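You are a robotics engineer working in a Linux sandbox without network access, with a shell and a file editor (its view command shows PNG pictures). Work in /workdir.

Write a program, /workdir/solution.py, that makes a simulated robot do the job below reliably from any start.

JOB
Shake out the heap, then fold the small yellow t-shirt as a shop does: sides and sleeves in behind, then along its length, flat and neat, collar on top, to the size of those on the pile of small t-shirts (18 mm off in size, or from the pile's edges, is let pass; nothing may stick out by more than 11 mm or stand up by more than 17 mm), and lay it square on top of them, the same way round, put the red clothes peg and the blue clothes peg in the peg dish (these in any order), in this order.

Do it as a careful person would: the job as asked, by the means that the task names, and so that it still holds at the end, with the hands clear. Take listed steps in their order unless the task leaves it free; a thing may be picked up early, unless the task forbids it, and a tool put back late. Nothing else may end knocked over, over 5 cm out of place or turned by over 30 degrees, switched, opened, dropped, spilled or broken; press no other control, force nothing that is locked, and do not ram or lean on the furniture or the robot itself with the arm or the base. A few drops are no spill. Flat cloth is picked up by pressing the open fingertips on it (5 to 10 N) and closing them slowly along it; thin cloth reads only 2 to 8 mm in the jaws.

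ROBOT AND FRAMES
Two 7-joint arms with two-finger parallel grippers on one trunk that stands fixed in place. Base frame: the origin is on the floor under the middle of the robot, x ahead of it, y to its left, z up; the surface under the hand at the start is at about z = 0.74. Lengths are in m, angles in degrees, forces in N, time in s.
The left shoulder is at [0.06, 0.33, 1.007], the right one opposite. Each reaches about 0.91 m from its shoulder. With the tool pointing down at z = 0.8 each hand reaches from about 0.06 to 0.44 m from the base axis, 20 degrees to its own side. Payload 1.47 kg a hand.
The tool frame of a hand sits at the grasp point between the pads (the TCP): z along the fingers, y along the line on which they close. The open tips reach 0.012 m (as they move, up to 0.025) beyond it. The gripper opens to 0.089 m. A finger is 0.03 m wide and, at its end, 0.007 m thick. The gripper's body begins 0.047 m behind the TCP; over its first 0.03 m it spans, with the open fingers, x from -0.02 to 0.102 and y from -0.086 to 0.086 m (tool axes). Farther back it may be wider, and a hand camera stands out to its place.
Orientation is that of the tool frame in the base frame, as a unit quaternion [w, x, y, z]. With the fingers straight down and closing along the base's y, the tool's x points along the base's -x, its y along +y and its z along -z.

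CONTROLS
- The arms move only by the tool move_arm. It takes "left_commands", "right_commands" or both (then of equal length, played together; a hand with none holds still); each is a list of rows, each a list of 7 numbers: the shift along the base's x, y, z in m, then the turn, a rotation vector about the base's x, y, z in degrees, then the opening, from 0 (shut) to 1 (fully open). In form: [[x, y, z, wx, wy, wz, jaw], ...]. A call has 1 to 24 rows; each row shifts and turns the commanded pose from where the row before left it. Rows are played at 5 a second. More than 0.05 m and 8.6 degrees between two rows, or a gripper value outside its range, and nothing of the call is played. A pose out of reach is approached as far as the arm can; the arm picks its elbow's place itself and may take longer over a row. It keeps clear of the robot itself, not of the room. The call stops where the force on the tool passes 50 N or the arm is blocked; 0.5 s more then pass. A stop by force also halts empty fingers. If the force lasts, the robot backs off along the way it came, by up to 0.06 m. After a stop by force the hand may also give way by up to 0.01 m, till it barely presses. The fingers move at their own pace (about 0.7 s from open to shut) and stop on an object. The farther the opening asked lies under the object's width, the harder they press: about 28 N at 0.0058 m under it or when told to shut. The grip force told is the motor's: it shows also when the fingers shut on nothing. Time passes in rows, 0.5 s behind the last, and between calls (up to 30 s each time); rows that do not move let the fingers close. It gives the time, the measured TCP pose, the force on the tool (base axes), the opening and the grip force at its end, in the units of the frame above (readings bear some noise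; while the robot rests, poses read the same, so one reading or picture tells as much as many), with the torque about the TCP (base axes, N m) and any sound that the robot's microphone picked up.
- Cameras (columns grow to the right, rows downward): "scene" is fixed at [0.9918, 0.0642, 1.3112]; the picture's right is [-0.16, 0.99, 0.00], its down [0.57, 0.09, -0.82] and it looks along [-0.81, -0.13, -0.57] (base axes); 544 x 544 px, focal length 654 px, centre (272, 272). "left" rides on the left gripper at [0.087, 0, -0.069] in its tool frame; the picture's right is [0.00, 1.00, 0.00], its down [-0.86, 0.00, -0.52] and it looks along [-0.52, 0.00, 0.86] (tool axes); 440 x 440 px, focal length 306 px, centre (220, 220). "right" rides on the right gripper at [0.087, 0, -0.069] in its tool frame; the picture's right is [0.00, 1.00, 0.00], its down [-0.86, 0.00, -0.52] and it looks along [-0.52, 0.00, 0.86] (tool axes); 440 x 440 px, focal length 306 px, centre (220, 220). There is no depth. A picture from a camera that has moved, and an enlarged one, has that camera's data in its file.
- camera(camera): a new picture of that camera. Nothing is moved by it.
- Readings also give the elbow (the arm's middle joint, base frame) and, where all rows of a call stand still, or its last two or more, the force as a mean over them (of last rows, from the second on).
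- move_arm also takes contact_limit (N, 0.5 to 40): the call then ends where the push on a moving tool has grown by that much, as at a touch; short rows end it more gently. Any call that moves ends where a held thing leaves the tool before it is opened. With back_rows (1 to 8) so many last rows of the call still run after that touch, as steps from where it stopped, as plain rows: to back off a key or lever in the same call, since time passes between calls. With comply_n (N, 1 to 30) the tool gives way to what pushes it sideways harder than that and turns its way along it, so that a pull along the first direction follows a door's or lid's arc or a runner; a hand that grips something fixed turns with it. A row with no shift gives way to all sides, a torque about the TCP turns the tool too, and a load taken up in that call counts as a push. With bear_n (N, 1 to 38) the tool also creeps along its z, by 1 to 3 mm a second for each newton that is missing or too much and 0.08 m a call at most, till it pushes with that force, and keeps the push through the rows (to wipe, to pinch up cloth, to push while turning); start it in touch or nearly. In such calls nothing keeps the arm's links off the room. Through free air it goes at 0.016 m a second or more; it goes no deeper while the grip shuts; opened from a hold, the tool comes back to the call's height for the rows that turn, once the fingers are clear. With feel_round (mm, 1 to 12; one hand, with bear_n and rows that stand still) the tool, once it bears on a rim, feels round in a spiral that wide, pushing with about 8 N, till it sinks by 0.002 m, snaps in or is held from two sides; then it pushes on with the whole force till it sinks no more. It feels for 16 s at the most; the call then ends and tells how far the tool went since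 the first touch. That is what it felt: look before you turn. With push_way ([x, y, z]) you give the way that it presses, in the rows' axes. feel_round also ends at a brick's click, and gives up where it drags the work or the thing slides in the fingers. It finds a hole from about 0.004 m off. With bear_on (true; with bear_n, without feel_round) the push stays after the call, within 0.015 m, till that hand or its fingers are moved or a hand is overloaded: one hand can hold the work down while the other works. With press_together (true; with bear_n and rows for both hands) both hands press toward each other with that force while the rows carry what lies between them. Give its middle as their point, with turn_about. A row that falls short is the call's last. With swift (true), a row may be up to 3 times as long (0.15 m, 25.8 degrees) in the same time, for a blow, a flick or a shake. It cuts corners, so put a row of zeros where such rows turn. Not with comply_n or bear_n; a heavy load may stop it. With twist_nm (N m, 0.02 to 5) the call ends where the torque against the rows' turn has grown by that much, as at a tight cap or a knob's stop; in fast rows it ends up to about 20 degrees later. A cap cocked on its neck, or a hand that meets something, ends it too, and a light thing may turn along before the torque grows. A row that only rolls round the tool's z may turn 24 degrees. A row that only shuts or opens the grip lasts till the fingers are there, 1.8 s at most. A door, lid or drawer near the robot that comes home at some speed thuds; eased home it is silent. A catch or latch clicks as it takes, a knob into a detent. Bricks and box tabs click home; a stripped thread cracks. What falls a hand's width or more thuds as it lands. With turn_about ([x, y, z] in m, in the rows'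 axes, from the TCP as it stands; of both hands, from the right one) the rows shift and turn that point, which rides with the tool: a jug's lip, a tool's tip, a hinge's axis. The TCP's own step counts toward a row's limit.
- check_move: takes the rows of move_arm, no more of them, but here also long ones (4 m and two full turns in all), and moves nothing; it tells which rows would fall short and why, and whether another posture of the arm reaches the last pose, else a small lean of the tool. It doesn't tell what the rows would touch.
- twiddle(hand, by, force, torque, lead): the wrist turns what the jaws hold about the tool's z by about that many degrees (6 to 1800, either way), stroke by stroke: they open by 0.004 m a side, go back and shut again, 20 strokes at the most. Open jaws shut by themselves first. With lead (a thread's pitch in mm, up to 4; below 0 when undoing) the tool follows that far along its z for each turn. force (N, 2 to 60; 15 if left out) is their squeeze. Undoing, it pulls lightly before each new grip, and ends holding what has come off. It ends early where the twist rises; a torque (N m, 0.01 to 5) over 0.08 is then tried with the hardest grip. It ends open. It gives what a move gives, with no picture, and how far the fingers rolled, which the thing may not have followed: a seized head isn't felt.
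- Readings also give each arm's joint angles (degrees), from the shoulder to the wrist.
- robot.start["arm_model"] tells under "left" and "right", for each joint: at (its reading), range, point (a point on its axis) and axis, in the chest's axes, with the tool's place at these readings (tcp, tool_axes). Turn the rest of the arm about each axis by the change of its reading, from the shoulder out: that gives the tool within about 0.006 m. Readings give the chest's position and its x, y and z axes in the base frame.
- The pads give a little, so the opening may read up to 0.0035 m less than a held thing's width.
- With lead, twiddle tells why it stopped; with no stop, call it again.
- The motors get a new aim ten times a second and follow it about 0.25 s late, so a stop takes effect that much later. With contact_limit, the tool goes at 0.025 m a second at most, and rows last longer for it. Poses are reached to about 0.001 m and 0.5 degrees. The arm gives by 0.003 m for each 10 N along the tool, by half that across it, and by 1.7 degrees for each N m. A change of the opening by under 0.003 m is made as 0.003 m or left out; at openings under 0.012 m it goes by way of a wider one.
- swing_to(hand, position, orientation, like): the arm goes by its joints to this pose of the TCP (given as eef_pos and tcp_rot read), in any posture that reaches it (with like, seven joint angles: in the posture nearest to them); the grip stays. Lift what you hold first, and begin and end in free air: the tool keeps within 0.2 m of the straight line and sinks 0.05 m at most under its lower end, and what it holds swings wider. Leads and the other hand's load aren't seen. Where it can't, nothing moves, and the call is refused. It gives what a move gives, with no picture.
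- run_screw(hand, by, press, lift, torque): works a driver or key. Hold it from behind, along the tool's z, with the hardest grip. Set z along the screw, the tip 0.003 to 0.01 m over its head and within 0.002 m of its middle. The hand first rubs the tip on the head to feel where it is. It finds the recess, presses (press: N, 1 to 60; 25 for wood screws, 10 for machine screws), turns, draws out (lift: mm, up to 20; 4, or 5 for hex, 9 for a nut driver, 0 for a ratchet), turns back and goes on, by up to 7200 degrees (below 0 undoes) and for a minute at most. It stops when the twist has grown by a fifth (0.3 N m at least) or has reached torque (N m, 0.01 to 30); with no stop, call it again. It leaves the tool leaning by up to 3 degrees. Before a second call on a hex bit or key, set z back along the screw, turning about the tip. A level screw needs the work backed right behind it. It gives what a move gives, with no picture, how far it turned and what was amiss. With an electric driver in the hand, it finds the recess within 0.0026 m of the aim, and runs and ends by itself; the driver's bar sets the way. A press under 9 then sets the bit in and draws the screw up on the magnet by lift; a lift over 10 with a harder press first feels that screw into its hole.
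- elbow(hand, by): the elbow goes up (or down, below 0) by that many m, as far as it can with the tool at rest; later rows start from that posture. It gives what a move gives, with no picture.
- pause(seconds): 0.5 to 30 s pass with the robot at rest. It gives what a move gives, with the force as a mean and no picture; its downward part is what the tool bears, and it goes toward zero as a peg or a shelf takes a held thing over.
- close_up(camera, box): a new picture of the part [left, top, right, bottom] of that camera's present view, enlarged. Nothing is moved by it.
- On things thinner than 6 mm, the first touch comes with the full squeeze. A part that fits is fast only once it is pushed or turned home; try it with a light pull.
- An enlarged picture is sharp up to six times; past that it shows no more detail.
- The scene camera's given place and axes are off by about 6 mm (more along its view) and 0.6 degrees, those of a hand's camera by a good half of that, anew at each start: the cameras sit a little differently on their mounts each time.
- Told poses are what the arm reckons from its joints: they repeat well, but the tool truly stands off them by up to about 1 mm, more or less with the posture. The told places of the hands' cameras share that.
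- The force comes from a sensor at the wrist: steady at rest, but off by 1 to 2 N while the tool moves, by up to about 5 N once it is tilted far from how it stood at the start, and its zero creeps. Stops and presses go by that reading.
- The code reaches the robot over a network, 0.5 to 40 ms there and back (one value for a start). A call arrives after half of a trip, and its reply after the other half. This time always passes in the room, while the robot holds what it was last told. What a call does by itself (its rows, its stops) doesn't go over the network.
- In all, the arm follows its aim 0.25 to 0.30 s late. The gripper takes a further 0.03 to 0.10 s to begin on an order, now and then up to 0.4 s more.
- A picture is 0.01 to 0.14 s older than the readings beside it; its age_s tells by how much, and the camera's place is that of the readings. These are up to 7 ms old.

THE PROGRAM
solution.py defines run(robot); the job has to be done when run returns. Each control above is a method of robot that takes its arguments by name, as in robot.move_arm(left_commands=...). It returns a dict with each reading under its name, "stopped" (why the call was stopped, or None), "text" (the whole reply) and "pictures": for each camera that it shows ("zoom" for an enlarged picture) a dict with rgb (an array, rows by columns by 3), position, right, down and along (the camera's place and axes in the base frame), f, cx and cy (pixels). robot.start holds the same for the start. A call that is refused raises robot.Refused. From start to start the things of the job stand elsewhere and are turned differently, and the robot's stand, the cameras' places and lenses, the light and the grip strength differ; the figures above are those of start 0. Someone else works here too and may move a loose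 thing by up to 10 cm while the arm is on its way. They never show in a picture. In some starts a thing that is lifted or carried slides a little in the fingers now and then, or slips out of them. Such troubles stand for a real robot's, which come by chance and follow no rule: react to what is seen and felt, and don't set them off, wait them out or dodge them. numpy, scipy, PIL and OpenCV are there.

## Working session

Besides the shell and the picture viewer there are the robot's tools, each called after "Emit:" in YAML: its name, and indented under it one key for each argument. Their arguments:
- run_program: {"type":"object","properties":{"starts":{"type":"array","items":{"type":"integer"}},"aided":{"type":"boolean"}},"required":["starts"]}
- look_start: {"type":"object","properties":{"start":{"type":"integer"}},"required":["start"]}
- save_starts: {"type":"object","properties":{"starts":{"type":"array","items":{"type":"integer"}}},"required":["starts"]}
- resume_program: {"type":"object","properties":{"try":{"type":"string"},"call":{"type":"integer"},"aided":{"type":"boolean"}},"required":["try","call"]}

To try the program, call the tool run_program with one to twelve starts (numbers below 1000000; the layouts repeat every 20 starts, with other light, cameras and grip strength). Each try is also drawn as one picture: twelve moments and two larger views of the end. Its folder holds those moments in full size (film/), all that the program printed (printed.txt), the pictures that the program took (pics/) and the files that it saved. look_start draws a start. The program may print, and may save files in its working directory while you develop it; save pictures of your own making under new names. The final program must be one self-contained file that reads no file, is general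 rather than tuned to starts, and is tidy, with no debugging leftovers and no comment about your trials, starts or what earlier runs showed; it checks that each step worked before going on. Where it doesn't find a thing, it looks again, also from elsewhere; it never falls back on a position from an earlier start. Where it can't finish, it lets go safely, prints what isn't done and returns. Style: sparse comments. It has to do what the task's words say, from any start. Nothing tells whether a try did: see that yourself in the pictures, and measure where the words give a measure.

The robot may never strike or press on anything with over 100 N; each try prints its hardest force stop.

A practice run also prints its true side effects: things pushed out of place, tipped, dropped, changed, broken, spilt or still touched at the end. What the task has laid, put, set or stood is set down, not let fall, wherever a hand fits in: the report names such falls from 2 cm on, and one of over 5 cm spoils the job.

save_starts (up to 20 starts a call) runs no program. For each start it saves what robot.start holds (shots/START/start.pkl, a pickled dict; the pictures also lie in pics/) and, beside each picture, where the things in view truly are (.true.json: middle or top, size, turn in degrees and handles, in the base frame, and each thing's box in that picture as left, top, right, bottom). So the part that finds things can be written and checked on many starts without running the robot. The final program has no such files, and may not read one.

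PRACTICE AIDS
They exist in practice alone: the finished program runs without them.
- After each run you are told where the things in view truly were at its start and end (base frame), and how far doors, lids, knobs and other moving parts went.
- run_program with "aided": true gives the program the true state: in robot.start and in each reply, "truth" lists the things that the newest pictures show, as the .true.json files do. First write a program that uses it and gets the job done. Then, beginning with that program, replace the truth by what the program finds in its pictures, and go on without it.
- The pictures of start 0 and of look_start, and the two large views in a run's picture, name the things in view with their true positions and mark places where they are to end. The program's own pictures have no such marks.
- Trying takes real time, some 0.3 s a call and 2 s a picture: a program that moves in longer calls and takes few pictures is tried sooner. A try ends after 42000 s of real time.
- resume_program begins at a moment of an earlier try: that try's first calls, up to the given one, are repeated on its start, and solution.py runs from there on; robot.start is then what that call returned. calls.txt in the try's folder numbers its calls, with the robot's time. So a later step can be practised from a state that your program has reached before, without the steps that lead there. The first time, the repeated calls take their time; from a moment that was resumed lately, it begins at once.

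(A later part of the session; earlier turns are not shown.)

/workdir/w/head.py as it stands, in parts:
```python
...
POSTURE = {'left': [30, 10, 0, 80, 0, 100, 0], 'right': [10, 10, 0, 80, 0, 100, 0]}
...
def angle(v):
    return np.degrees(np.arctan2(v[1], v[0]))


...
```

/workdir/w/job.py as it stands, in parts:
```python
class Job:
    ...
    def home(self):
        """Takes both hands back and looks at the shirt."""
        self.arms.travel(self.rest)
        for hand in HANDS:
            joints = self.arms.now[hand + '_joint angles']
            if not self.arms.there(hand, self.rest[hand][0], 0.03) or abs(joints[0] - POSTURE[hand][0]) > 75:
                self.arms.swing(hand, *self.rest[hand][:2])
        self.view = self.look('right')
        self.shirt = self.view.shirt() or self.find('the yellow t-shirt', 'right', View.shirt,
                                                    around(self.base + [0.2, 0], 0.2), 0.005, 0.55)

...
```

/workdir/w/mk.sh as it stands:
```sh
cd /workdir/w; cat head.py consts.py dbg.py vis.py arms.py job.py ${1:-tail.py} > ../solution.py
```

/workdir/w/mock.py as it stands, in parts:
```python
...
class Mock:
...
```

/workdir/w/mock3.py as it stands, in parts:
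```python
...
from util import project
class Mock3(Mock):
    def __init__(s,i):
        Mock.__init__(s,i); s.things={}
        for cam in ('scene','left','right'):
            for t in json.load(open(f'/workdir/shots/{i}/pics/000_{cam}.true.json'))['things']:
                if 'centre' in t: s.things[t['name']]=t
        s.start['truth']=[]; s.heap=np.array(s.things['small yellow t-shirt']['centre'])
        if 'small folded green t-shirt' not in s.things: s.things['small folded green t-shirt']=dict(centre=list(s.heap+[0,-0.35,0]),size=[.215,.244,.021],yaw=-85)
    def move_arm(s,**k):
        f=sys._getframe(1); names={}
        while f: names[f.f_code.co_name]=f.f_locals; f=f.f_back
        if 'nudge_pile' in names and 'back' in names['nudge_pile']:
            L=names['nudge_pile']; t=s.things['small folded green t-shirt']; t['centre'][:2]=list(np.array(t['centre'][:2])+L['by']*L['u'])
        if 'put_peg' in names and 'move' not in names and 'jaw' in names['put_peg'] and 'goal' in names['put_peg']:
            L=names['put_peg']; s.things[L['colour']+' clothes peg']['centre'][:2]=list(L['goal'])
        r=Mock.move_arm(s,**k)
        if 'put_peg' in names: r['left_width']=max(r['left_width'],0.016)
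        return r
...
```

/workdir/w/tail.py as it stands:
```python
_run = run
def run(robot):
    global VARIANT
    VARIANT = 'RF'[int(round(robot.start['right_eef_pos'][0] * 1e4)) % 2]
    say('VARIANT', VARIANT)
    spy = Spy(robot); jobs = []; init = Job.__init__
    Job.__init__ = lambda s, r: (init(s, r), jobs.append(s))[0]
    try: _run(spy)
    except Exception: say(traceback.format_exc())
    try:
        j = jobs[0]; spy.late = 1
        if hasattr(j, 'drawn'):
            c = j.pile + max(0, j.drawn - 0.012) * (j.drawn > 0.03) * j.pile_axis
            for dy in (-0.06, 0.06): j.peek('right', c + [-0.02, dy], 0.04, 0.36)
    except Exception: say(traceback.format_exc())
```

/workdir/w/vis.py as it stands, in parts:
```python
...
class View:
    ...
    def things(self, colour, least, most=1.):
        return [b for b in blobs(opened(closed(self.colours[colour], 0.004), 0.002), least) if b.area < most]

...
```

```bash
cd /workdir && python3 - <<'E'
s=open('w/mock3.py').read()
s=s.replace("class Mock3(Mock):\n    def __init__(s,i):\n        Mock.__init__(s,i);","""class Free:
    def __init__(s,k): s.k=k; s.at=k.at; s.p,s.R,s.P,s.A=k.fk(k.at)
    def fk(s,q): return s.p,s.R,s.P,s.A
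    def ik(s,p,R,q,n=0): s.p,s.R=p,R; return np.radians([20,0,0,90,0,90,0]),0
class Mock3(Mock):
    def gap(s): return 1
    def __init__(s,i):
        Mock.__init__(s,i); s.k={h:Free(k) for h,k in s.k.items()};""")
s=s.replace("""s.things[L['colour']+' clothes peg']['centre'][:2]=list(L['goal'])""","""s.things[L['colour']+' clothes peg']['centre'][:2]=list(L['goal']); s.things[L['colour']+' clothes peg']['yaw']=sol.angle(L['u'])""")
open('w/mock3.py','w').write(s)
s=open('w/job.py').read()
s=s.replace("""abs(joints[0] - POSTURE[hand][0]) > 75:""","""np.abs(np.subtract(joints, POSTURE[hand])).max() > 80:""")
open('w/job.py','w').write(s)
E
sh w/mk.sh "fake.py tail.py"; for i in $(seq 0 19); do echo -n "$i: "; timeout 300 python3 w/mock3.py $i 2>&1 | tail -3; grep -A12 Traceback /tmp/m$i/log.txt; grep -E "^(VARIANT|survey|  back)" /tmp/m$i/log.txt | tr '\n' ' '; grep -c . /tmp/m$i/log.txt; done
```

```text
0: Done.
VARIANT F survey [ 0.487 -0.196] 0.25 0.0926 [ 0.385 -0.172]   back 0.07 0.2281 180
1: Done.
VARIANT R survey [ 0.544 -0.314] 0.306 -0.0257 [ 0.385 -0.291]   back 0.135 0.2291 191
2: Done.
VARIANT R survey [ 0.437 -0.296] 0.2 -0.012 [ 0.385 -0.271]   back 0.13 0.2292 181
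3: Done.
VARIANT R survey [ 0.594 -0.314] 0.356 -0.036 [ 0.386 -0.296]   back 0.14 0.2312 194
4: Done.
VARIANT R survey [ 0.593 -0.264] 0.356 0.0258 [ 0.386 -0.239]   back 0.115 0.2291 194
5: Not done: the peg dish was not found; the peg dish was not found
VARIANT R survey [ 0.643 -0.314] 0.406 -0.032 [ 0.436 -0.294]   back 0.16 0.2304 186
6: Done.
VARIANT F survey [ 0.643 -0.314] 0.406 -0.0254 [ 0.436 -0.29 ]   back 0.16 0.2304 194
7: Done.
VARIANT F survey [ 0.487 -0.296] 0.25 -0.016 [ 0.385 -0.277]   back 0.135 0.2303 183
8: Done.
VARIANT R survey [ 0.493 -0.264] 0.256 0.008 [ 0.385 -0.249]   back 0.125 0.2289 179
9: Done.
VARIANT R survey [ 0.637 -0.296] 0.398 -0.05 [ 0.428 -0.294]   back 0.16 0.23 193
10: Done.
VARIANT F survey [ 0.543 -0.214] 0.306 0.0745 [ 0.385 -0.19 ]   back 0.085 0.2297 181
11: Done.
VARIANT F survey [ 0.643 -0.314] 0.406 -0.0254 [ 0.436 -0.29 ]   back 0.16 0.2304 194
12: Done.
VARIANT R survey [ 0.637 -0.246] 0.398 0.006 [ 0.428 -0.241]   back 0.16 0.2297 194
13: Done.
VARIANT F survey [ 0.443 -0.314] 0.204 -0.0254 [ 0.385 -0.29 ]   back 0.135 0.2289 180
14: Done.
VARIANT R survey [ 0.493 -0.213] 0.256 0.0749 [ 0.385 -0.19 ]   back 0.08 0.2288 183
15: Done.
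VARIANT R survey [ 0.594 -0.314] 0.356 -0.0255 [ 0.386 -0.29 ]   back 0.135 0.2295 198
16: Done.
VARIANT R survey [ 0.637 -0.296] 0.398 -0.026 [ 0.428 -0.282]   back 0.16 0.2303 193
17: Done.
VARIANT F survey [ 0.437 -0.196] 0.2 0.076 [ 0.385 -0.181]   back 0.075 0.2287 185
18: Done.
VARIANT F survey [ 0.537 -0.296] 0.298 -0.03 [ 0.385 -0.284]   back 0.13 0.229 178
19: Done.
VARIANT R survey [ 0.487 -0.246] 0.25 0.008 [ 0.385 -0.24 ]   back 0.115 0.229 178
```

Emit:
run_program:
  starts: [100,102,104,105,106,109,112,113,115,116,117,118]
  aided: true

```text
start 100: the program ran to its end; ended at 200 s after 130 calls; force stops 0; side effects: boat tee on the floor; pressed on catalogue f with the arm or base; pressed on catalogue b with the arm or base; picture: runs/018_start100/film.png
truly, at the start (base frame, m): small yellow t-shirt middle [0.487, -0.196, 0.776], its own corners (two of the hem, then the upper outer ends) [[0.404, -0.187, 0.742], [0.495, -0.17, 0.742], [0.505, -0.298, 0.741], [0.43, -0.123, 0.741]], the middle of its top edge [0.583, -0.26, 0.742], 17% lying open; red clothes peg middle [0.326, 0.133, 0.745], turned -81.0 degrees; peg dish top [0.506, 0.143, 0.744], turned -83.0 degrees; blue clothes peg middle [0.399, 0.149, 0.745], turned -88.0 degrees; peg dish middle [0.506, 0.143, 0.754], turned -83.0 degrees; small linen hamper middle [0.757, 0.176, 0.785], turned -62.0 degrees; small folded green t-shirt middle [0.536, -0.534, 0.771], turned -86.0 degrees
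truly, at the end (base frame, m): red clothes peg middle [0.511, 0.132, 0.749], turned 7.0 degrees; peg dish top [0.507, 0.143, 0.744], turned -83.0 degrees; blue clothes peg middle [0.399, 0.149, 0.745], turned -88.0 degrees; peg dish middle [0.507, 0.143, 0.754], turned -83.0 degrees; small linen hamper middle [0.756, 0.177, 0.785], turned -63.0 degrees
Not done: the t-shirt could not be folded; the blue peg is not in the dish

start 102: the program ran to its end; ended at 191 s after 128 calls; force stops 1, the hardest at 50 N; side effects: boat tee on the floor; pressed on catalogue b with the arm or base; picture: runs/018_start102/film.png
truly, at the start (base frame, m): small yellow t-shirt middle [0.437, -0.296, 0.776], its own corners (two of the hem, then the upper outer ends) [[0.354, -0.287, 0.742], [0.445, -0.27, 0.742], [0.455, -0.397, 0.741], [0.38, -0.222, 0.741]], the middle of its top edge [0.533, -0.36, 0.742], 17% lying open; red clothes peg middle [0.264, 0.023, 0.745], turned -83.0 degrees; peg dish top [0.474, 0.031, 0.744], turned -93.0 degrees; blue clothes peg middle [0.327, 0.051, 0.745], turned -86.0 degrees; peg dish middle [0.474, 0.031, 0.754], turned -93.0 degrees; small folded green t-shirt middle [0.421, -0.639, 0.771], turned -100.0 degrees; small folded blue t-shirt middle [0.418, -0.653, 0.75], turned -102.0 degrees; small linen hamper middle [0.699, 0.077, 0.785], turned -84.0 degrees
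truly, at the end (base frame, m): red clothes peg middle [0.471, 0.021, 0.749], turned -4.0 degrees; peg dish top [0.474, 0.031, 0.744], turned -93.0 degrees; blue clothes peg middle [0.327, 0.051, 0.745], turned -86.0 degrees; peg dish middle [0.474, 0.031, 0.754], turned -93.0 degrees; small linen hamper middle [0.713, 0.109, 0.785], turned -85.0 degrees
Not done: the t-shirt could not be folded; the blue peg is not in the dish

start 104: the program ran to its end; ended at 283 s after 170 calls; force stops 0; side effects: boat tee on the floor; picture: runs/018_start104/film.png
truly, at the start (base frame, m): small yellow t-shirt middle [0.593, -0.264, 0.776], its own corners (two of the hem, then the upper outer ends) [[0.676, -0.273, 0.742], [0.584, -0.29, 0.742], [0.575, -0.163, 0.741], [0.65, -0.338, 0.741]], the middle of its top edge [0.497, -0.201, 0.742], 17% lying open; red clothes peg middle [0.426, 0.084, 0.745], turned -69.0 degrees; peg dish top [0.619, 0.113, 0.744], turned -81.0 degrees; blue clothes peg middle [0.481, 0.094, 0.745], turned -82.0 degrees; peg dish middle [0.619, 0.113, 0.754], turned -81.0 degrees
truly, at the end (base frame, m): red clothes peg middle [0.624, 0.098, 0.749], turned 9.0 degrees; peg dish top [0.619, 0.112, 0.744], turned -81.0 degrees; blue clothes peg middle [0.623, 0.125, 0.749], turned 11.0 degrees; small folded green t-shirt middle [0.59, -0.615, 0.771], turned -78.0 degrees; peg dish middle [0.619, 0.112, 0.754], turned -81.0 degrees; small linen hamper middle [0.853, 0.142, 0.785], turned -116.0 degrees; red patch lead middle [0.706, -0.8, 0.743]
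Done.

start 105: the program ran to its end; ended at 300 s after 178 calls; force stops 1, the hardest at 50 N; side effects: boat tee on the floor; picture: runs/018_start105/film.png
truly, at the start (base frame, m): small yellow t-shirt middle [0.643, -0.314, 0.776], its own corners (two of the hem, then the upper outer ends) [[0.726, -0.323, 0.742], [0.634, -0.34, 0.742], [0.625, -0.213, 0.741], [0.7, -0.388, 0.741]], the middle of its top edge [0.547, -0.251, 0.742], 17% lying open; red clothes peg middle [0.467, 0.004, 0.745], turned -74.0 degrees; peg dish top [0.692, 0.014, 0.744], turned 162.0 degrees; blue clothes peg middle [0.521, 0.035, 0.745], turned -94.0 degrees; peg dish middle [0.692, 0.014, 0.754], turned 162.0 degrees
truly, at the end (base frame, m): red clothes peg middle [0.688, 0.036, 0.749], turned -99.0 degrees; peg dish top [0.702, 0.039, 0.744], turned 172.0 degrees; blue clothes peg middle [0.716, 0.037, 0.749], turned -97.0 degrees; small folded green t-shirt middle [0.588, -0.639, 0.771], turned -86.0 degrees; small folded blue t-shirt middle [0.599, -0.646, 0.75], turned -87.0 degrees; peg dish middle [0.702, 0.039, 0.754], turned 172.0 degrees; small linen hamper middle [0.906, 0.065, 0.785], turned -112.0 degrees
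truly, parts that move: catalogue drawer k slides from 0 (shut) to 264 (open) mm: 0 at the start, 0 to 0 on the way, 0 at the end
Done.

start 106: the program ran to its end; ended at 326 s after 202 calls; force stops 1, the hardest at 50 N; side effects: boat tee on the floor; picture: runs/018_start106/film.png
truly, at the start (base frame, m): small yellow t-shirt middle [0.643, -0.314, 0.776], its own corners (two of the hem, then the upper outer ends) [[0.726, -0.323, 0.742], [0.634, -0.34, 0.742], [0.625, -0.213, 0.741], [0.7, -0.388, 0.741]], the middle of its top edge [0.547, -0.251, 0.742], 17% lying open; red clothes peg middle [0.481, 0.015, 0.745], turned -107.0 degrees; peg dish top [0.636, 0.06, 0.744], turned -107.0 degrees; blue clothes peg middle [0.537, 0.058, 0.745], turned -78.0 degrees; peg dish middle [0.636, 0.06, 0.754], turned -107.0 degrees
truly, at the end (base frame, m): red clothes peg middle [0.554, 0.013, 0.747], turned -80.0 degrees; peg dish top [0.637, 0.051, 0.744], turned -102.0 degrees; blue clothes peg middle [0.643, 0.063, 0.749], turned -12.0 degrees; small folded green t-shirt middle [0.639, -0.671, 0.771], turned -83.0 degrees; peg dish middle [0.637, 0.051, 0.754], turned -102.0 degrees; small linen hamper middle [0.857, 0.087, 0.785], turned -99.0 degrees; red patch lead middle [0.756, -0.85, 0.743]
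truly, parts that move: catalogue drawer k slides from 0 (shut) to 264 (open) mm: 0 at the start, 0 to 0 on the way, 0 at the end
Not done: the red peg is not in the dish

start 109: the program ran to its end; ended at 283 s after 165 calls; force stops 0; side effects: boat tee on the floor; picture: runs/018_start109/film.png
truly, at the start (base frame, m): small yellow t-shirt middle [0.637, -0.296, 0.776], its own corners (two of the hem, then the upper outer ends) [[0.554, -0.287, 0.742], [0.645, -0.27, 0.742], [0.655, -0.398, 0.741], [0.58, -0.223, 0.741]], the middle of its top edge [0.733, -0.36, 0.742], 17% lying open; red clothes peg middle [0.481, 0.034, 0.745], turned -93.0 degrees; peg dish top [0.643, 0.001, 0.744], turned -5.0 degrees; blue clothes peg middle [0.536, 0.026, 0.745], turned -95.0 degrees; peg dish middle [0.643, 0.001, 0.754], turned -5.0 degrees
truly, at the end (base frame, m): small yellow t-shirt middle [0.266, -1.012, 0.017], its own corners (two of the hem, then the upper outer ends) [[0.198, -0.889, 0.002], [0.103, -0.906, 0.002], [0.199, -1.031, 0.056], [0.455, -0.969, 0.008]], the middle of its top edge [0.373, -1.13, 0.022], 32% lying open; red clothes peg middle [0.661, 0.007, 0.749], turned -98.0 degrees; peg dish top [0.675, 0.004, 0.744], turned -7.0 degrees; blue clothes peg middle [0.69, 0.003, 0.749], turned -96.0 degrees; small folded green t-shirt middle [0.592, -0.641, 0.771], turned -77.0 degrees; peg dish middle [0.675, 0.004, 0.754], turned -7.0 degrees; small linen hamper middle [0.891, 0.096, 0.785], turned -99.0 degrees
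truly, parts that move: catalogue drawer k slides from 0 (shut) to 264 (open) mm: 0 at the start, 0 to 0 on the way, 0 at the end
Done.

start 112: the program ran to its end; ended at 178 s after 109 calls; force stops 0; side effects: boat tee on the floor; picture: runs/018_start112/film.png
truly, at the start (base frame, m): small yellow t-shirt middle [0.637, -0.246, 0.776], its own corners (two of the hem, then the upper outer ends) [[0.554, -0.237, 0.742], [0.645, -0.22, 0.742], [0.655, -0.348, 0.741], [0.58, -0.173, 0.741]], the middle of its top edge [0.733, -0.31, 0.742], 17% lying open; red clothes peg middle [0.48, 0.102, 0.745], turned -91.0 degrees; peg dish top [0.632, 0.053, 0.744], turned -71.0 degrees; blue clothes peg middle [0.53, 0.105, 0.745], turned -90.0 degrees
truly, at the end (base frame, m): small yellow t-shirt middle [0.218, -1.134, 0.019], its own corners (two of the hem, then the upper outer ends) [[0.363, -1.221, 0.002], [0.198, -1.17, 0.015], [0.272, -1.015, 0.007], [0.167, -1.184, 0.006]], the middle of its top edge [0.198, -1.007, 0.013], 25% lying open; red clothes peg middle [0.644, 0.036, 0.749], turned 17.0 degrees; peg dish top [0.633, 0.053, 0.744], turned -71.0 degrees; blue clothes peg middle [0.635, 0.066, 0.749], turned 19.0 degrees; peg dish middle [0.633, 0.053, 0.754], turned -71.0 degrees; small linen hamper middle [0.852, 0.107, 0.785], turned -105.0 degrees
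Not done: the t-shirt could not be folded

start 113: the program ran to its end; ended at 201 s after 148 calls; force stops 3, the hardest at 50 N; side effects: boat tee on the floor; picture: runs/018_start113/film.png
truly, at the start (base frame, m): small yellow t-shirt middle [0.443, -0.314, 0.776], its own corners (two of the hem, then the upper outer ends) [[0.526, -0.323, 0.742], [0.434, -0.34, 0.742], [0.425, -0.213, 0.741], [0.5, -0.388, 0.741]], the middle of its top edge [0.347, -0.251, 0.742], 17% lying open; red clothes peg middle [0.258, 0.057, 0.745], turned -111.0 degrees; peg dish top [0.445, 0.044, 0.744], turned -105.0 degrees; blue clothes peg middle [0.352, 0.038, 0.745], turned -92.0 degrees; peg dish middle [0.445, 0.044, 0.754], turned -105.0 degrees; small folded green t-shirt middle [0.406, -0.664, 0.771], turned -85.0 degrees; small folded blue t-shirt middle [0.408, -0.669, 0.75], turned -88.0 degrees
truly, at the end (base frame, m): red clothes peg middle [0.258, 0.057, 0.745], turned -111.0 degrees; peg dish top [0.449, 0.042, 0.744], turned -104.0 degrees; blue clothes peg middle [0.352, 0.038, 0.745], turned -92.0 degrees; small linen hamper middle [0.708, 0.07, 0.785], turned -77.0 degrees; peg dish middle [0.449, 0.042, 0.754], turned -104.0 degrees
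Not done: the t-shirt could not be folded; the red peg is not in the dish; the blue peg is not in the dish

start 115: the program ran to its end; ended at 285 s after 176 calls; force stops 0; side effects: boat tee on the floor; picture: runs/018_start115/film.png
truly, at the start (base frame, m): small yellow t-shirt middle [0.593, -0.314, 0.776], its own corners (two of the hem, then the upper outer ends) [[0.676, -0.323, 0.742], [0.584, -0.34, 0.742], [0.575, -0.213, 0.741], [0.65, -0.388, 0.741]], the middle of its top edge [0.497, -0.251, 0.742], 17% lying open; red clothes peg middle [0.427, 0.028, 0.745], turned -80.0 degrees; peg dish top [0.575, 0.093, 0.744], turned -153.0 degrees; blue clothes peg middle [0.481, 0.015, 0.745], turned -92.0 degrees; peg dish middle [0.575, 0.093, 0.754], turned -153.0 degrees
truly, at the end (base frame, m): red clothes peg middle [0.557, 0.069, 0.749], turned -62.0 degrees; peg dish top [0.571, 0.076, 0.744], turned -149.0 degrees; blue clothes peg middle [0.582, 0.079, 0.749], turned -61.0 degrees; small folded green t-shirt middle [0.613, -0.697, 0.771], turned -80.0 degrees; peg dish middle [0.571, 0.076, 0.754], turned -149.0 degrees; small linen hamper middle [0.777, 0.097, 0.785], turned -88.0 degrees; red patch lead middle [0.706, -0.85, 0.743]; white patch lead middle [0.706, -0.91, 0.743]; red patch plug middle [0.819, -0.833, 0.747], turned -90.0 degrees
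Done.

start 116: the program ran to its end; ended at 342 s after 215 calls; force stops 0; side effects: boat tee on the floor; picture: runs/018_start116/film.png
truly, at the start (base frame, m): small yellow t-shirt middle [0.637, -0.296, 0.776], its own corners (two of the hem, then the upper outer ends) [[0.554, -0.287, 0.742], [0.645, -0.27, 0.742], [0.655, -0.398, 0.741], [0.58, -0.223, 0.741]], the middle of its top edge [0.733, -0.36, 0.742], 17% lying open; red clothes peg middle [0.485, 0.01, 0.745], turned -85.0 degrees; peg dish top [0.631, 0.036, 0.744], turned -64.0 degrees; blue clothes peg middle [0.522, 0.041, 0.745], turned -90.0 degrees; peg dish middle [0.631, 0.036, 0.754], turned -64.0 degrees
truly, at the end (base frame, m): red clothes peg middle [0.642, 0.018, 0.749], turned 26.0 degrees; peg dish top [0.633, 0.033, 0.744], turned -63.0 degrees; blue clothes peg middle [0.632, 0.043, 0.749], turned 29.0 degrees; small folded green t-shirt middle [0.663, -0.652, 0.771], turned -111.0 degrees; small folded blue t-shirt middle [0.673, -0.668, 0.75], turned -111.0 degrees; peg dish middle [0.633, 0.033, 0.754], turned -63.0 degrees; small linen hamper middle [0.87, 0.081, 0.785], turned -95.0 degrees; red patch lead middle [0.756, -0.85, 0.743]
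Not done: the folded t-shirt could not be drawn onto the pile

start 117: the program ran to its end; ended at 224 s after 151 calls; force stops 2, the hardest at 55 N; side effects: boat tee on the floor; pressed on catalogue b with the arm or base; pressed on catalogue f with the arm or base; picture: runs/018_start117/film.png
truly, at the start (base frame, m): small yellow t-shirt middle [0.437, -0.196, 0.776], its own corners (two of the hem, then the upper outer ends) [[0.354, -0.187, 0.742], [0.445, -0.17, 0.742], [0.455, -0.298, 0.741], [0.38, -0.123, 0.741]], the middle of its top edge [0.533, -0.26, 0.742], 17% lying open; red clothes peg middle [0.286, 0.111, 0.745], turned -90.0 degrees; peg dish top [0.486, 0.14, 0.744], turned -115.0 degrees; blue clothes peg middle [0.32, 0.121, 0.745], turned -93.0 degrees; peg dish middle [0.486, 0.14, 0.754], turned -115.0 degrees; small linen hamper middle [0.701, 0.149, 0.785], turned -71.0 degrees
truly, at the end (base frame, m): red clothes peg middle [0.48, 0.128, 0.749], turned -28.0 degrees; peg dish top [0.485, 0.137, 0.744], turned -115.0 degrees; blue clothes peg middle [0.321, 0.121, 0.745], turned -93.0 degrees; peg dish middle [0.485, 0.137, 0.754], turned -115.0 degrees; small linen hamper middle [0.754, 0.125, 0.785], turned -79.0 degrees
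Not done: the t-shirt could not be folded; the blue peg is not in the dish

start 118: the program ran to its end; ended at 303 s after 184 calls; force stops 0; side effects: boat tee on the floor; picture: runs/018_start118/film.png
truly, at the start (base frame, m): small yellow t-shirt middle [0.537, -0.296, 0.776], its own corners (two of the hem, then the upper outer ends) [[0.454, -0.287, 0.742], [0.545, -0.27, 0.742], [0.555, -0.398, 0.741], [0.48, -0.223, 0.741]], the middle of its top edge [0.633, -0.36, 0.742], 17% lying open; red clothes peg middle [0.382, 0.005, 0.745], turned -69.0 degrees; peg dish top [0.537, 0.042, 0.744], turned -91.0 degrees; blue clothes peg middle [0.442, 0.036, 0.745], turned -85.0 degrees; peg dish middle [0.537, 0.042, 0.754], turned -91.0 degrees
truly, at the end (base frame, m): red clothes peg middle [0.549, 0.014, 0.749], turned -1.0 degrees; peg dish top [0.549, 0.03, 0.744], turned -89.0 degrees; blue clothes peg middle [0.55, 0.041, 0.749], turned 0.0 degrees; small folded green t-shirt middle [0.549, -0.687, 0.771], turned -91.0 degrees; peg dish middle [0.549, 0.03, 0.754], turned -89.0 degrees; small linen hamper middle [0.799, 0.06, 0.785], turned -117.0 degrees; red patch lead middle [0.656, -0.85, 0.743]; white patch lead middle [0.656, -0.91, 0.743]
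Done.
```

```bash
cd /workdir; cat > w/lg.py <<'E'
import sys,re
d=sys.argv[1]; a,b=(int(sys.argv[2]),int(sys.argv[3])) if len(sys.argv)>3 else (0,9999); n=0
for l in open(f'/workdir/runs/{d}/log.txt'):
    m=re.match(r'#(\d+)',l)
    if m: n=int(m[1])
    if not a<=n<=b or ' look ' in l or 'truth {' in l: continue
    l=re.sub(r'fake_release\.|slide\.(?=slide)|survey\.(?=survey)','',l.rstrip()); l=re.sub(r'\s+',' ',l); l=l.replace('[ ','[').replace(' ]',']')
    if len(sys.argv)<5: l=re.sub(r' F\[[^]]*\]| w0\.\d+','',l)
    print(l[:250])
E
for s in 100 102 104 105 106 109 112 113 115 116 117 118; do echo "=== $s"; grep -B1 '     >' runs/018_start$s/log.txt | grep -v '^--' | sed -E 's/fake_release\.//; s/ F\[[^]]*\]//g; s/ +/ /g' | awk '/^#/{printf "\n%s %s", $1,$3; next}{printf " %s", substr($0,1,130)}' | head -24; echo; done
```

```text
=== 100

#64 fold_side.pinch.release  > stopped in row 5 (right hand): the held thing left the tool; the commanded pose is now the measured one
#87 put_peg  > stopped in row 3 (left hand): the force on the tool changed by as much as was asked; the commanded pose now lies on the row's l
#91 put_peg  > stopped in row 4 (left hand): the force on the tool changed by as much as was asked; the commanded pose now lies on the row's l
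#98 put_peg.travel  > the left forearm leant on something, up to 43 N  > stopped in row 3 (left hand): the arm was blocked (forearm on something outside); the commanded pose is now the measured one
#99 put_peg.travel  > the left forearm leant on something, up to 36 N  > stopped in row 3 (left hand): the arm was blocked (forearm on something outside); the commanded pose is now the measured one
#104 put_peg.travel  > the left forearm leant on something, up to 42 N  > stopped in row 4 (left hand): the arm was blocked (forearm on something outside); the commanded pose is now the measured one
#105 put_peg.travel  > the left forearm leant on something, up to 56 N  > stopped in row 3 (left hand): the arm was blocked (forearm on something outside); the commanded pose is now the measured one
#110 put_peg.travel  > the left forearm leant on something, up to 18 N  > stopped in row 4 (left hand): the arm was blocked; the commanded pose is now the measured one
#111 put_peg.travel  > the left forearm leant on something, up to 28 N  > stopped in row 2 (left hand): the arm was blocked (forearm on something outside); the commanded pose is now the measured one
#116 put_peg.travel  > the left forearm leant on something, up to 43 N  > stopped in row 5 (left hand): the arm was blocked; the commanded pose is now the measured one
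#117 put_peg.travel  > the left forearm leant on something, up to 44 N  > stopped in row 2 (left hand): the arm was blocked (forearm on something outside); the commanded pose is now the measured one
#118 put_peg.find.peek.travel  > the left forearm leant on something, up to 41 N  > stopped in row 2 (left hand): the arm was blocked (forearm on something outside); the commanded pose is now the measured one
#119 put_peg.find.peek.travel  > the left forearm leant on something, up to 45 N  > stopped in row 2 (left hand): the arm was blocked (forearm on something outside); the commanded pose is now the measured one
#121 put_peg.find.peek.travel  > the left forearm leant on something, up to 50 N  > stopped in row 2 (left hand): the arm was blocked; the commanded pose is now the measured one
#122 put_peg.find.peek.travel  > the left forearm leant on something, up to 9 N
#124 put_peg.travel  > the left forearm leant on something, up to 274 N  > stopped in row 5 (left hand): the arm was blocked (forearm on something outside); the commanded pose is now the measured one
#125 put_peg.travel  > the left forearm leant on something, up to 105 N  > stopped in row 1 (left hand): the arm was blocked (forearm on something outside); the commanded pose is now the measured one
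#126 put_peg.find.peek.travel  > the left forearm leant on something, up to 61 N  > stopped in row 2 (left hand): the arm was blocked (forearm on something outside); the commanded pose is now the measured one
#127 put_peg.find.peek.travel  > the left forearm leant on something, up to 25 N  > stopped in row 2 (left hand): the arm was blocked (forearm on something outside); the commanded pose is now the measured one
#129 travel  > the left forearm leant on something, up to 135 N  > stopped in row 2 (left hand): the arm was blocked (forearm on something outside); the commanded pose is now the measured one
#130 travel  > the left forearm leant on something, up to 50 N  > stopped in row 2 (left hand): the arm was blocked (forearm on something outside); the commanded pose is now the measured one
=== 102

#63 fold_side.pinch  > stopped in row 4 (right hand): the force on the tool passed its limit at 50 N (the readings are from after the stop); the comma
#87 put_peg  > stopped in row 3 (left hand): the force on the tool changed by as much as was asked; the commanded pose now lies on the row's l
#91 put_peg  > stopped in row 4 (left hand): the force on the tool changed by as much as was asked; the commanded pose now lies on the row's l
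#95 put_peg.find.peek.travel  > the left forearm leant on something, up to 8 N
#99 put_peg.travel  > the left forearm leant on something, up to 47 N  > stopped in row 3 (left hand): the arm was blocked (forearm on something outside); the commanded pose is now the measured one
#100 put_peg.travel  > the left forearm leant on something, up to 59 N  > stopped in row 3 (left hand): the arm was blocked (forearm on something outside); the commanded pose is now the measured one
#105 put_peg.travel  > the left forearm leant on something, up to 51 N  > stopped in row 3 (left hand): the arm was blocked (forearm on something outside); the commanded pose is now the measured one
#106 put_peg.travel  > the left forearm leant on something, up to 48 N  > stopped in row 3 (left hand): the arm was blocked (forearm on something outside); the commanded pose is now the measured one
#111 put_peg.travel  > the left forearm leant on something, up to 183 N  > stopped in row 3 (left hand): the arm was blocked (forearm on something outside); the commanded pose is now the measured one
#112 put_peg.travel  > the left forearm leant on something, up to 42 N  > stopped in row 3 (left hand): the arm was blocked (forearm on something outside); the commanded pose is now the measured one
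#117 put_peg.travel  > the left upper arm leant on something, up to 41 N  > stopped in row 3 (left hand): the arm was blocked (upper arm on something outside); the commanded pose is now the measured one
#118 put_peg.travel  > the left upper arm leant on something, up to 42 N  > stopped in row 2 (left hand): the arm was blocked (forearm on something outside); the commanded pose is now the measured one
#123 put_peg.travel  > the left upper arm leant on something, up to 37 N  > stopped in row 3 (left hand): the arm was blocked (upper arm on something outside); the commanded pose is now the measured one
#124 put_peg.travel  > the left upper arm leant on something, up to 26 N  > stopped in row 2 (left hand): the arm was blocked (upper arm on something outside); the commanded pose is now the measured one
#125 put_peg.find.peek.travel  > the left forearm leant on something, up to 5 N
#127 travel  > the left forearm leant on something, up to 42 N  > stopped in row 3 (left hand): the arm was blocked (forearm on something outside); the commanded pose is now the measured one
#128 travel  > the left forearm leant on something, up to 51 N  > stopped in row 2 (left hand): the arm was blocked (forearm on something outside); the commanded pose is now the measured one
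=== 104

#89 turn_round.slide.slide  > stopped in row 2 (right hand): the held thing left the tool; the commanded pose is now the measured one
#141 put_peg  > stopped in row 3 (left hand): the force on the tool changed by as much as was asked; the commanded pose now lies on the row's l
#145 put_peg  > stopped in row 4 (left hand): the force on the tool changed by as much as was asked; the commanded pose now lies on the row's l
#158 put_peg  > stopped in row 3 (left hand): the force on the tool changed by as much as was asked; the commanded pose now lies on the row's l
#162 put_peg  > stopped in row 4 (left hand): the force on the tool changed by as much as was asked; the commanded pose now lies on the row's l
=== 105

#79 fold_length.carry  > the left forearm leant on something, up to 16 N  > stopped in row 23 (left hand): the force on the tool passed its limit at 50 N (the readings are from after the stop); the comma
#80 fold_length.release  > the left forearm leant on something, up to 9 N
#89 turn_round.slide.slide  > stopped in row 2 (right hand): the held thing left the tool; the commanded pose is now the measured one
#105 stack.nudge_pile  > stopped in row 4 (right hand): the force on the tool changed by as much as was asked; the commanded pose now lies on the row's 
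#149 put_peg  > stopped in row 3 (left hand): the force on the tool changed by as much as was asked; the commanded pose now lies on the row's l
#153 put_peg  > stopped in row 4 (left hand): the force on the tool changed by as much as was asked; the commanded pose now lies on the row's l
#166 put_peg  > stopped in row 3 (left hand): the force on the tool changed by as much as was asked; the commanded pose now lies on the row's l
#170 put_peg  > stopped in row 4 (left hand): the force on the tool changed by as much as was asked; the commanded pose now lies on the row's l
=== 106

#61 fold_side.pinch  > stopped in row 4 (right hand): the force on the tool passed its limit at 50 N (the readings are from after the stop); the comma
#82 fold_length.carry  > the left forearm leant on something, up to 22 N  > stopped in row 23 (left hand): the arm was blocked (forearm on something outside); the commanded pose is now the measured one
#83 fold_length.carry  > the left forearm leant on something, up to 55 N  > stopped in row 1 (left hand): the arm was blocked (forearm on something outside); the commanded pose is now the measured one
#84 fold_length.carry  > the left forearm leant on something, up to 53 N  > stopped in row 1 (left hand): the arm was blocked (forearm on something outside); the commanded pose is now the measured one
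#85 fold_length.release  > left hand out of reach, approached as far as the arm can: row 4 (row 4: the arm is stretched; short by 0.014 m and 0.0 degrees)  > the left forearm leant on something, up to 7 N
#103 turn_round.slide.slide  > stopped in row 2 (right hand): the held thing left the tool; the commanded pose is now the measured one
#110 stack.nudge_pile  > stopped in row 3 (right hand): the force on the tool changed by as much as was asked; the commanded pose now lies on the row's 
#118 stack.nudge_pile  > stopped in row 3 (right hand): the force on the tool changed by as much as was asked; the commanded pose now lies on the row's 
#119 stack.nudge_pile  > right hand out of reach, approached as far as the arm can: row 4 (row 4: the arm is stretched; short by 0.011 m and 0.0 degrees
#150 put_peg  > stopped in row 3 (left hand): the force on the tool changed by as much as was asked; the commanded pose now lies on the row's l
#153 put_peg  > stopped in row 8 (left hand): the held thing left the tool; the commanded pose is now the measured one
#190 put_peg  > stopped in row 3 (left hand): the force on the tool changed by as much as was asked; the commanded pose now lies on the row's l
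#194 put_peg  > stopped in row 4 (left hand): the force on the tool changed by as much as was asked; the commanded pose now lies on the row's l
=== 109

#79 fold_length.release  > left hand out of reach, approached as far as the arm can: row 4 (row 4: the arm is stretched; short by 0.008 m and 0.0 degrees)
#138 put_peg  > stopped in row 3 (left hand): the force on the tool changed by as much as was asked; the commanded pose now lies on the row's l
#142 put_peg  > stopped in row 4 (left hand): the force on the tool changed by as much as was asked; the commanded pose now lies on the row's l
#153 put_peg  > stopped in row 3 (left hand): the force on the tool changed by as much as was asked; the commanded pose now lies on the row's l
#157 put_peg  > stopped in row 4 (left hand): the force on the tool changed by as much as was asked; the commanded pose now lies on the row's l
=== 112

#87 put_peg  > stopped in row 3 (left hand): the force on the tool changed by as much as was asked; the commanded pose now lies on the row's l
#91 put_peg  > stopped in row 4 (left hand): the force on the tool changed by as much as was asked; the commanded pose now lies on the row's l
#101 put_peg  > stopped in row 3 (left hand): the force on the tool changed by as much as was asked; the commanded pose now lies on the row's l
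#105 put_peg  > stopped in row 4 (left hand): the force on the tool changed by as much as was asked; the commanded pose now lies on the row's l
=== 113

#63 fold_side.pinch  > stopped in row 3 (right hand): the force on the tool passed its limit at 50 N (the readings are from after the stop); the comma
#68 fold_side.pinch  > stopped in row 3 (right hand): the force on the tool passed its limit at 50 N (the readings are from after the stop); the comma
#73 fold_side.pinch  > stopped in row 3 (right hand): the force on the tool passed its limit at 50 N (the readings are from after the stop); the comma
#84 put_peg.travel  > the left forearm leant on something, up to 43 N  > stopped in row 4 (left hand): the arm was blocked (forearm on something outside); the commanded pose is now the measured one
#85 put_peg.travel  > the left forearm leant on something, up to 66 N  > stopped in row 3 (left hand): the arm was blocked (forearm on something outside); the commanded pose is now the measured one
#90 put_peg.travel  > the left forearm leant on something, up to 57 N  > stopped in row 4 (left hand): the arm was blocked (forearm on something outside); the commanded pose is now the measured one
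#91 put_peg.travel  > the left forearm leant on something, up to 58 N  > stopped in row 3 (left hand): the arm was blocked (forearm on something outside); the commanded pose is now the measured one
#96 put_peg.travel  > the left forearm leant on something, up to 44 N  > stopped in row 4 (left hand): the arm was blocked (forearm on something outside); the commanded pose is now the measured one
#97 put_peg.travel  > the left forearm leant on something, up to 52 N  > stopped in row 3 (left hand): the arm was blocked (forearm on something outside); the commanded pose is now the measured one
#102 put_peg.travel  > the left forearm leant on something, up to 61 N  > stopped in row 4 (left hand): the arm was blocked (forearm on something outside); the commanded pose is now the measured one
#103 put_peg.travel  > the left forearm leant on something, up to 61 N  > stopped in row 3 (left hand): the arm was blocked (forearm on something outside); the commanded pose is now the measured one
#108 put_peg.travel  > the left forearm leant on something, up to 41 N  > stopped in row 3 (left hand): the arm was blocked (forearm on something outside); the commanded pose is now the measured one
#109 put_peg.travel  > the left forearm leant on something, up to 43 N  > stopped in row 3 (left hand): the arm was blocked (forearm on something outside); the commanded pose is now the measured one
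#118 put_peg  > stopped in row 2 (left hand): the force on the tool changed by as much as was asked; the commanded pose now lies on the row's l
#121 put_peg.find.peek.travel  > the left forearm leant on something, up to 28 N  > stopped in row 4 (left hand): the arm was blocked (forearm on something outside); the commanded pose is now the measured one
#122 put_peg.find.peek.travel  > the left forearm leant on something, up to 32 N  > stopped in row 3 (left hand): the arm was blocked; the commanded pose is now the measured one
#124 put_peg.find.peek.travel  > the left forearm leant on something, up to 15 N
#126 put_peg.travel  > the left forearm leant on something, up to 58 N  > stopped in row 4 (left hand): the arm was blocked (forearm on something outside); the commanded pose is now the measured one
#127 put_peg.travel  > the left forearm leant on something, up to 42 N  > stopped in row 2 (left hand): the arm was blocked (forearm on something outside); the commanded pose is now the measured one
#128 put_peg.find.peek.travel  > the left forearm leant on something, up to 20 N
#132 put_peg.travel  > the left forearm leant on something, up to 46 N  > stopped in row 4 (left hand): the arm was blocked (forearm on something outside); the commanded pose is now the measured one
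#133 put_peg.travel  > the left forearm leant on something, up to 45 N  > stopped in row 2 (left hand): the arm was blocked (forearm on something outside); the commanded pose is now the measured one
#134 put_peg.find.peek.travel  > the left forearm leant on something, up to 17 N

=== 115

#79 fold_length.carry  > the left forearm leant on something, up to 52 N  > stopped in row 23 (left hand): the arm was blocked (forearm on something outside); the commanded pose is now the measured one
#80 fold_length.carry  > the left wrist leant on something, up to 29 N  > stopped in row 1 (left hand): the arm was blocked (forearm on something outside); the commanded pose is now the measured one
#81 fold_length.carry  > the left forearm leant on something, up to 42 N  > stopped in row 2 (left hand): the arm was blocked (forearm on something outside); the commanded pose is now the measured one
#82 fold_length.release  > the left forearm leant on something, up to 6 N
#91 turn_round.slide.slide  > stopped in row 2 (right hand): the held thing left the tool; the commanded pose is now the measured one
#107 stack.nudge_pile  > stopped in row 4 (right hand): the force on the tool changed by as much as was asked; the commanded pose now lies on the row's 
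#115 stack.nudge_pile  > stopped in row 4 (right hand): the force on the tool changed by as much as was asked; the commanded pose now lies on the row's 
#124 stack.slide.slide  > right hand out of reach, approached as far as the arm can: row 15 (row 15: the arm is stretched; short by 0.002 m and 0.0 degre
#147 put_peg  > stopped in row 3 (left hand): the force on the tool changed by as much as was asked; the commanded pose now lies on the row's l
#151 put_peg  > stopped in row 4 (left hand): the force on the tool changed by as much as was asked; the commanded pose now lies on the row's l
#164 put_peg  > stopped in row 3 (left hand): the force on the tool changed by as much as was asked; the commanded pose now lies on the row's l
#168 put_peg  > stopped in row 4 (left hand): the force on the tool changed by as much as was asked; the commanded pose now lies on the row's l
=== 116

#89 fold_length.carry  > the left forearm leant on something, up to 40 N  > stopped in row 24 (left hand): the arm was blocked (forearm on something outside); the commanded pose is now the measured one
#90 fold_length.release  > the left forearm leant on something, up to 6 N
#99 turn_round.slide.slide  > stopped in row 2 (right hand): the held thing left the tool; the commanded pose is now the measured one
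#115 stack.nudge_pile  > stopped in row 3 (right hand): the force on the tool changed by as much as was asked; the commanded pose now lies on the row's 
#116 stack.nudge_pile  > right hand out of reach, approached as far as the arm can: row 1 (row 1: the arm is stretched; short by 0.014 m and 0.0 degrees
#123 stack.nudge_pile  > stopped in row 3 (right hand): the force on the tool changed by as much as was asked; the commanded pose now lies on the row's 
#124 stack.nudge_pile  > right hand out of reach, approached as far as the arm can: row 1 (row 1: the arm is stretched; short by 0.009 m and 0.0 degrees
#132 stack.slide.slide  > right hand out of reach, approached as far as the arm can: row 8 (row 8: the arm is stretched; short by 0.011 m and 0.0 degrees
#138 stack.packet.find.peek.travel  > right hand out of reach, approached as far as the arm can: row 2 (row 2: the arm is stretched; short by 0.033 m and 2.0 degrees
#139 stack.packet.find.peek.travel  > right hand out of reach, approached as far as the arm can: row 1 (row 1: the arm is stretched; short by 0.013 m and 1.0 degrees
#141 stack.slide.slide.travel  > right hand out of reach, approached as far as the arm can: row 1 (row 1: the arm is stretched; short by 0.088 m and 17.0 degree
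#142 stack.slide.slide.travel  > right hand out of reach, approached as far as the arm can: row 1 (row 1: the arm is stretched; short by 0.085 m and 17.0 degree
#146 stack.slide.slide  > right hand out of reach, approached as far as the arm can: row 1 (row 1: joint 3 at its end (1 is at the shoulder); short by 0.
#148 stack.slide.slide  > right hand out of reach, approached as far as the arm can: row 1 (row 1: the arm is stretched; short by 0.031 m and 2.0 degrees
#152 stack.packet.find.peek.travel  > right hand out of reach, approached as far as the arm can: row 2 (row 2: the arm is stretched; short by 0.033 m and 2.0 degrees
#153 stack.packet.find.peek.travel  > right hand out of reach, approached as far as the arm can: row 1 (row 1: the arm is stretched; short by 0.013 m and 1.0 degrees
#155 stack.slide.slide.travel  > right hand out of reach, approached as far as the arm can: row 1 (row 1: the arm is stretched; short by 0.087 m and 17.0 degree
#156 stack.slide.slide.travel  > right hand out of reach, approached as far as the arm can: row 1 (row 1: the arm is stretched; short by 0.089 m and 17.0 degree
#160 stack.slide.slide  > right hand out of reach, approached as far as the arm can: row 1 (row 1: joint 3 at its end (1 is at the shoulder); short by 0.
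#162 stack.slide.slide  > right hand out of reach, approached as far as the arm can: row 1 (row 1: the arm is stretched; short by 0.032 m and 2.0 degrees
#166 stack.packet.find.peek.travel  > right hand out of reach, approached as far as the arm can: row 2 (row 2: the arm is stretched; short by 0.033 m and 2.0 degrees
#167 stack.packet.find.peek.travel  > right hand out of reach, approached as far as the arm can: row 1 (row 1: the arm is stretched; short by 0.012 m and 1.0 degrees
#169 stack.slide.slide.travel  > right hand out of reach, approached as far as the arm can: row 1 (row 1: the arm is stretched; short by 0.088 m and 18.0 degree

=== 117

#41 spread.both.carry  > stopped in row 10 (left hand): the force on the tool passed its limit at 50 N (the readings are from after the stop); the comma
#43 spread.both.carry  > stopped in row 1 (left hand): the force on the tool passed its limit at 55 N (the readings are from after the stop); the comman
#66 fold_side.pinch.release  > stopped in row 5 (right hand): the held thing left the tool; the commanded pose is now the measured one
#89 put_peg  > stopped in row 3 (left hand): the force on the tool changed by as much as was asked; the commanded pose now lies on the row's l
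#93 put_peg  > stopped in row 4 (left hand): the force on the tool changed by as much as was asked; the commanded pose now lies on the row's l
#101 put_peg.travel  > the left forearm leant on something, up to 43 N  > stopped in row 5 (left hand): the arm was blocked (forearm on something outside); the commanded pose is now the measured one
#102 put_peg.travel  > the left forearm leant on something, up to 42 N  > stopped in row 2 (left hand): the arm was blocked (forearm on something outside); the commanded pose is now the measured one
#103 put_peg.find.peek.travel  > the left forearm leant on something, up to 59 N  > stopped in row 2 (left hand): the arm was blocked (forearm on something outside); the commanded pose is now the measured one
#104 put_peg.find.peek.travel  > the left forearm leant on something, up to 52 N  > stopped in row 2 (left hand): the arm was blocked (forearm on something outside); the commanded pose is now the measured one
#108 put_peg.travel  > the left forearm leant on something, up to 44 N  > stopped in row 5 (left hand): the arm was blocked (forearm on something outside); the commanded pose is now the measured one
#109 put_peg.travel  > the left forearm leant on something, up to 51 N  > stopped in row 2 (left hand): the arm was blocked (forearm on something outside); the commanded pose is now the measured one
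#110 put_peg.find.peek.travel  > the left forearm leant on something, up to 58 N  > stopped in row 2 (left hand): the arm was blocked (forearm on something outside); the commanded pose is now the measured one
#111 put_peg.find.peek.travel  > the left forearm leant on something, up to 56 N  > stopped in row 2 (left hand): the arm was blocked (forearm on something outside); the commanded pose is now the measured one
#113 put_peg.find.peek.travel  > the left forearm leant on something, up to 52 N  > stopped in row 2 (left hand): the arm was blocked (forearm on something outside); the commanded pose is now the measured one
#114 put_peg.find.peek.travel  > the left forearm leant on something, up to 54 N  > stopped in row 2 (left hand): the arm was blocked (forearm on something outside); the commanded pose is now the measured one
#116 put_peg.find.peek.travel  > the left forearm leant on something, up to 53 N  > stopped in row 2 (left hand): the arm was blocked (forearm on something outside); the commanded pose is now the measured one
#117 put_peg.find.peek.travel  > the left forearm leant on something, up to 58 N  > stopped in row 2 (left hand): the arm was blocked (forearm on something outside); the commanded pose is now the measured one
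#119 put_peg.find.peek.travel  > the left forearm leant on something, up to 7 N
#123 put_peg.travel  > the left forearm leant on something, up to 13 N  > stopped in row 4 (left hand): the arm was blocked (forearm on something outside); the commanded pose is now the measured one
#124 put_peg.travel  > the left forearm leant on something, up to 67 N  > stopped in row 2 (left hand): the arm was blocked (forearm on something outside); the commanded pose is now the measured one
#129 put_peg.travel  > the left forearm leant on something, up to 41 N  > stopped in row 5 (left hand): the arm was blocked; the commanded pose is now the measured one
#130 put_peg.travel  > the left forearm leant on something, up to 60 N  > stopped in row 2 (left hand): the arm was blocked (forearm on something outside); the commanded pose is now the measured one
#131 put_peg.find.peek.travel  > the left forearm leant on something, up to 62 N  > stopped in row 2 (left hand): the arm was blocked (forearm on something outside); the commanded pose is now the measured one

=== 118

#79 fold_length.carry  > the left forearm leant on something, up to 53 N  > stopped in row 24 (left hand): the arm was blocked (forearm on something outside); the commanded pose is now the measured one
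#80 fold_length.carry  > the left forearm leant on something, up to 60 N  > stopped in row 1 (left hand): the arm was blocked (forearm on something outside); the commanded pose is now the measured one
#81 fold_length.carry  > the left forearm leant on something, up to 66 N  > stopped in row 1 (left hand): the arm was blocked (forearm on something outside); the commanded pose is now the measured one
#82 fold_length.release  > the left forearm leant on something, up to 9 N
#143 put_peg  > stopped in row 3 (left hand): the force on the tool changed by as much as was asked; the commanded pose now lies on the row's l
#147 put_peg  > stopped in row 4 (left hand): the force on the tool changed by as much as was asked; the commanded pose now lies on the row's l
#160 put_peg  > stopped in row 3 (left hand): the force on the tool changed by as much as was asked; the commanded pose now lies on the row's l
#162 put_peg  > stopped in row 2 (left hand): the held thing left the tool; the commanded pose is now the measured one
#171 put_peg  > stopped in row 2 (left hand): the force on the tool changed by as much as was asked; the commanded pose now lies on the row's l
#175 put_peg  > stopped in row 4 (left hand): the force on the tool changed by as much as was asked; the commanded pose now lies on the row's l
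#179 travel  > the left forearm leant on something, up to 19 N  > stopped in row 3 (left hand): the arm was blocked; the commanded pose is now the measured one
#180 travel  > the left forearm leant on something, up to 10 N
```

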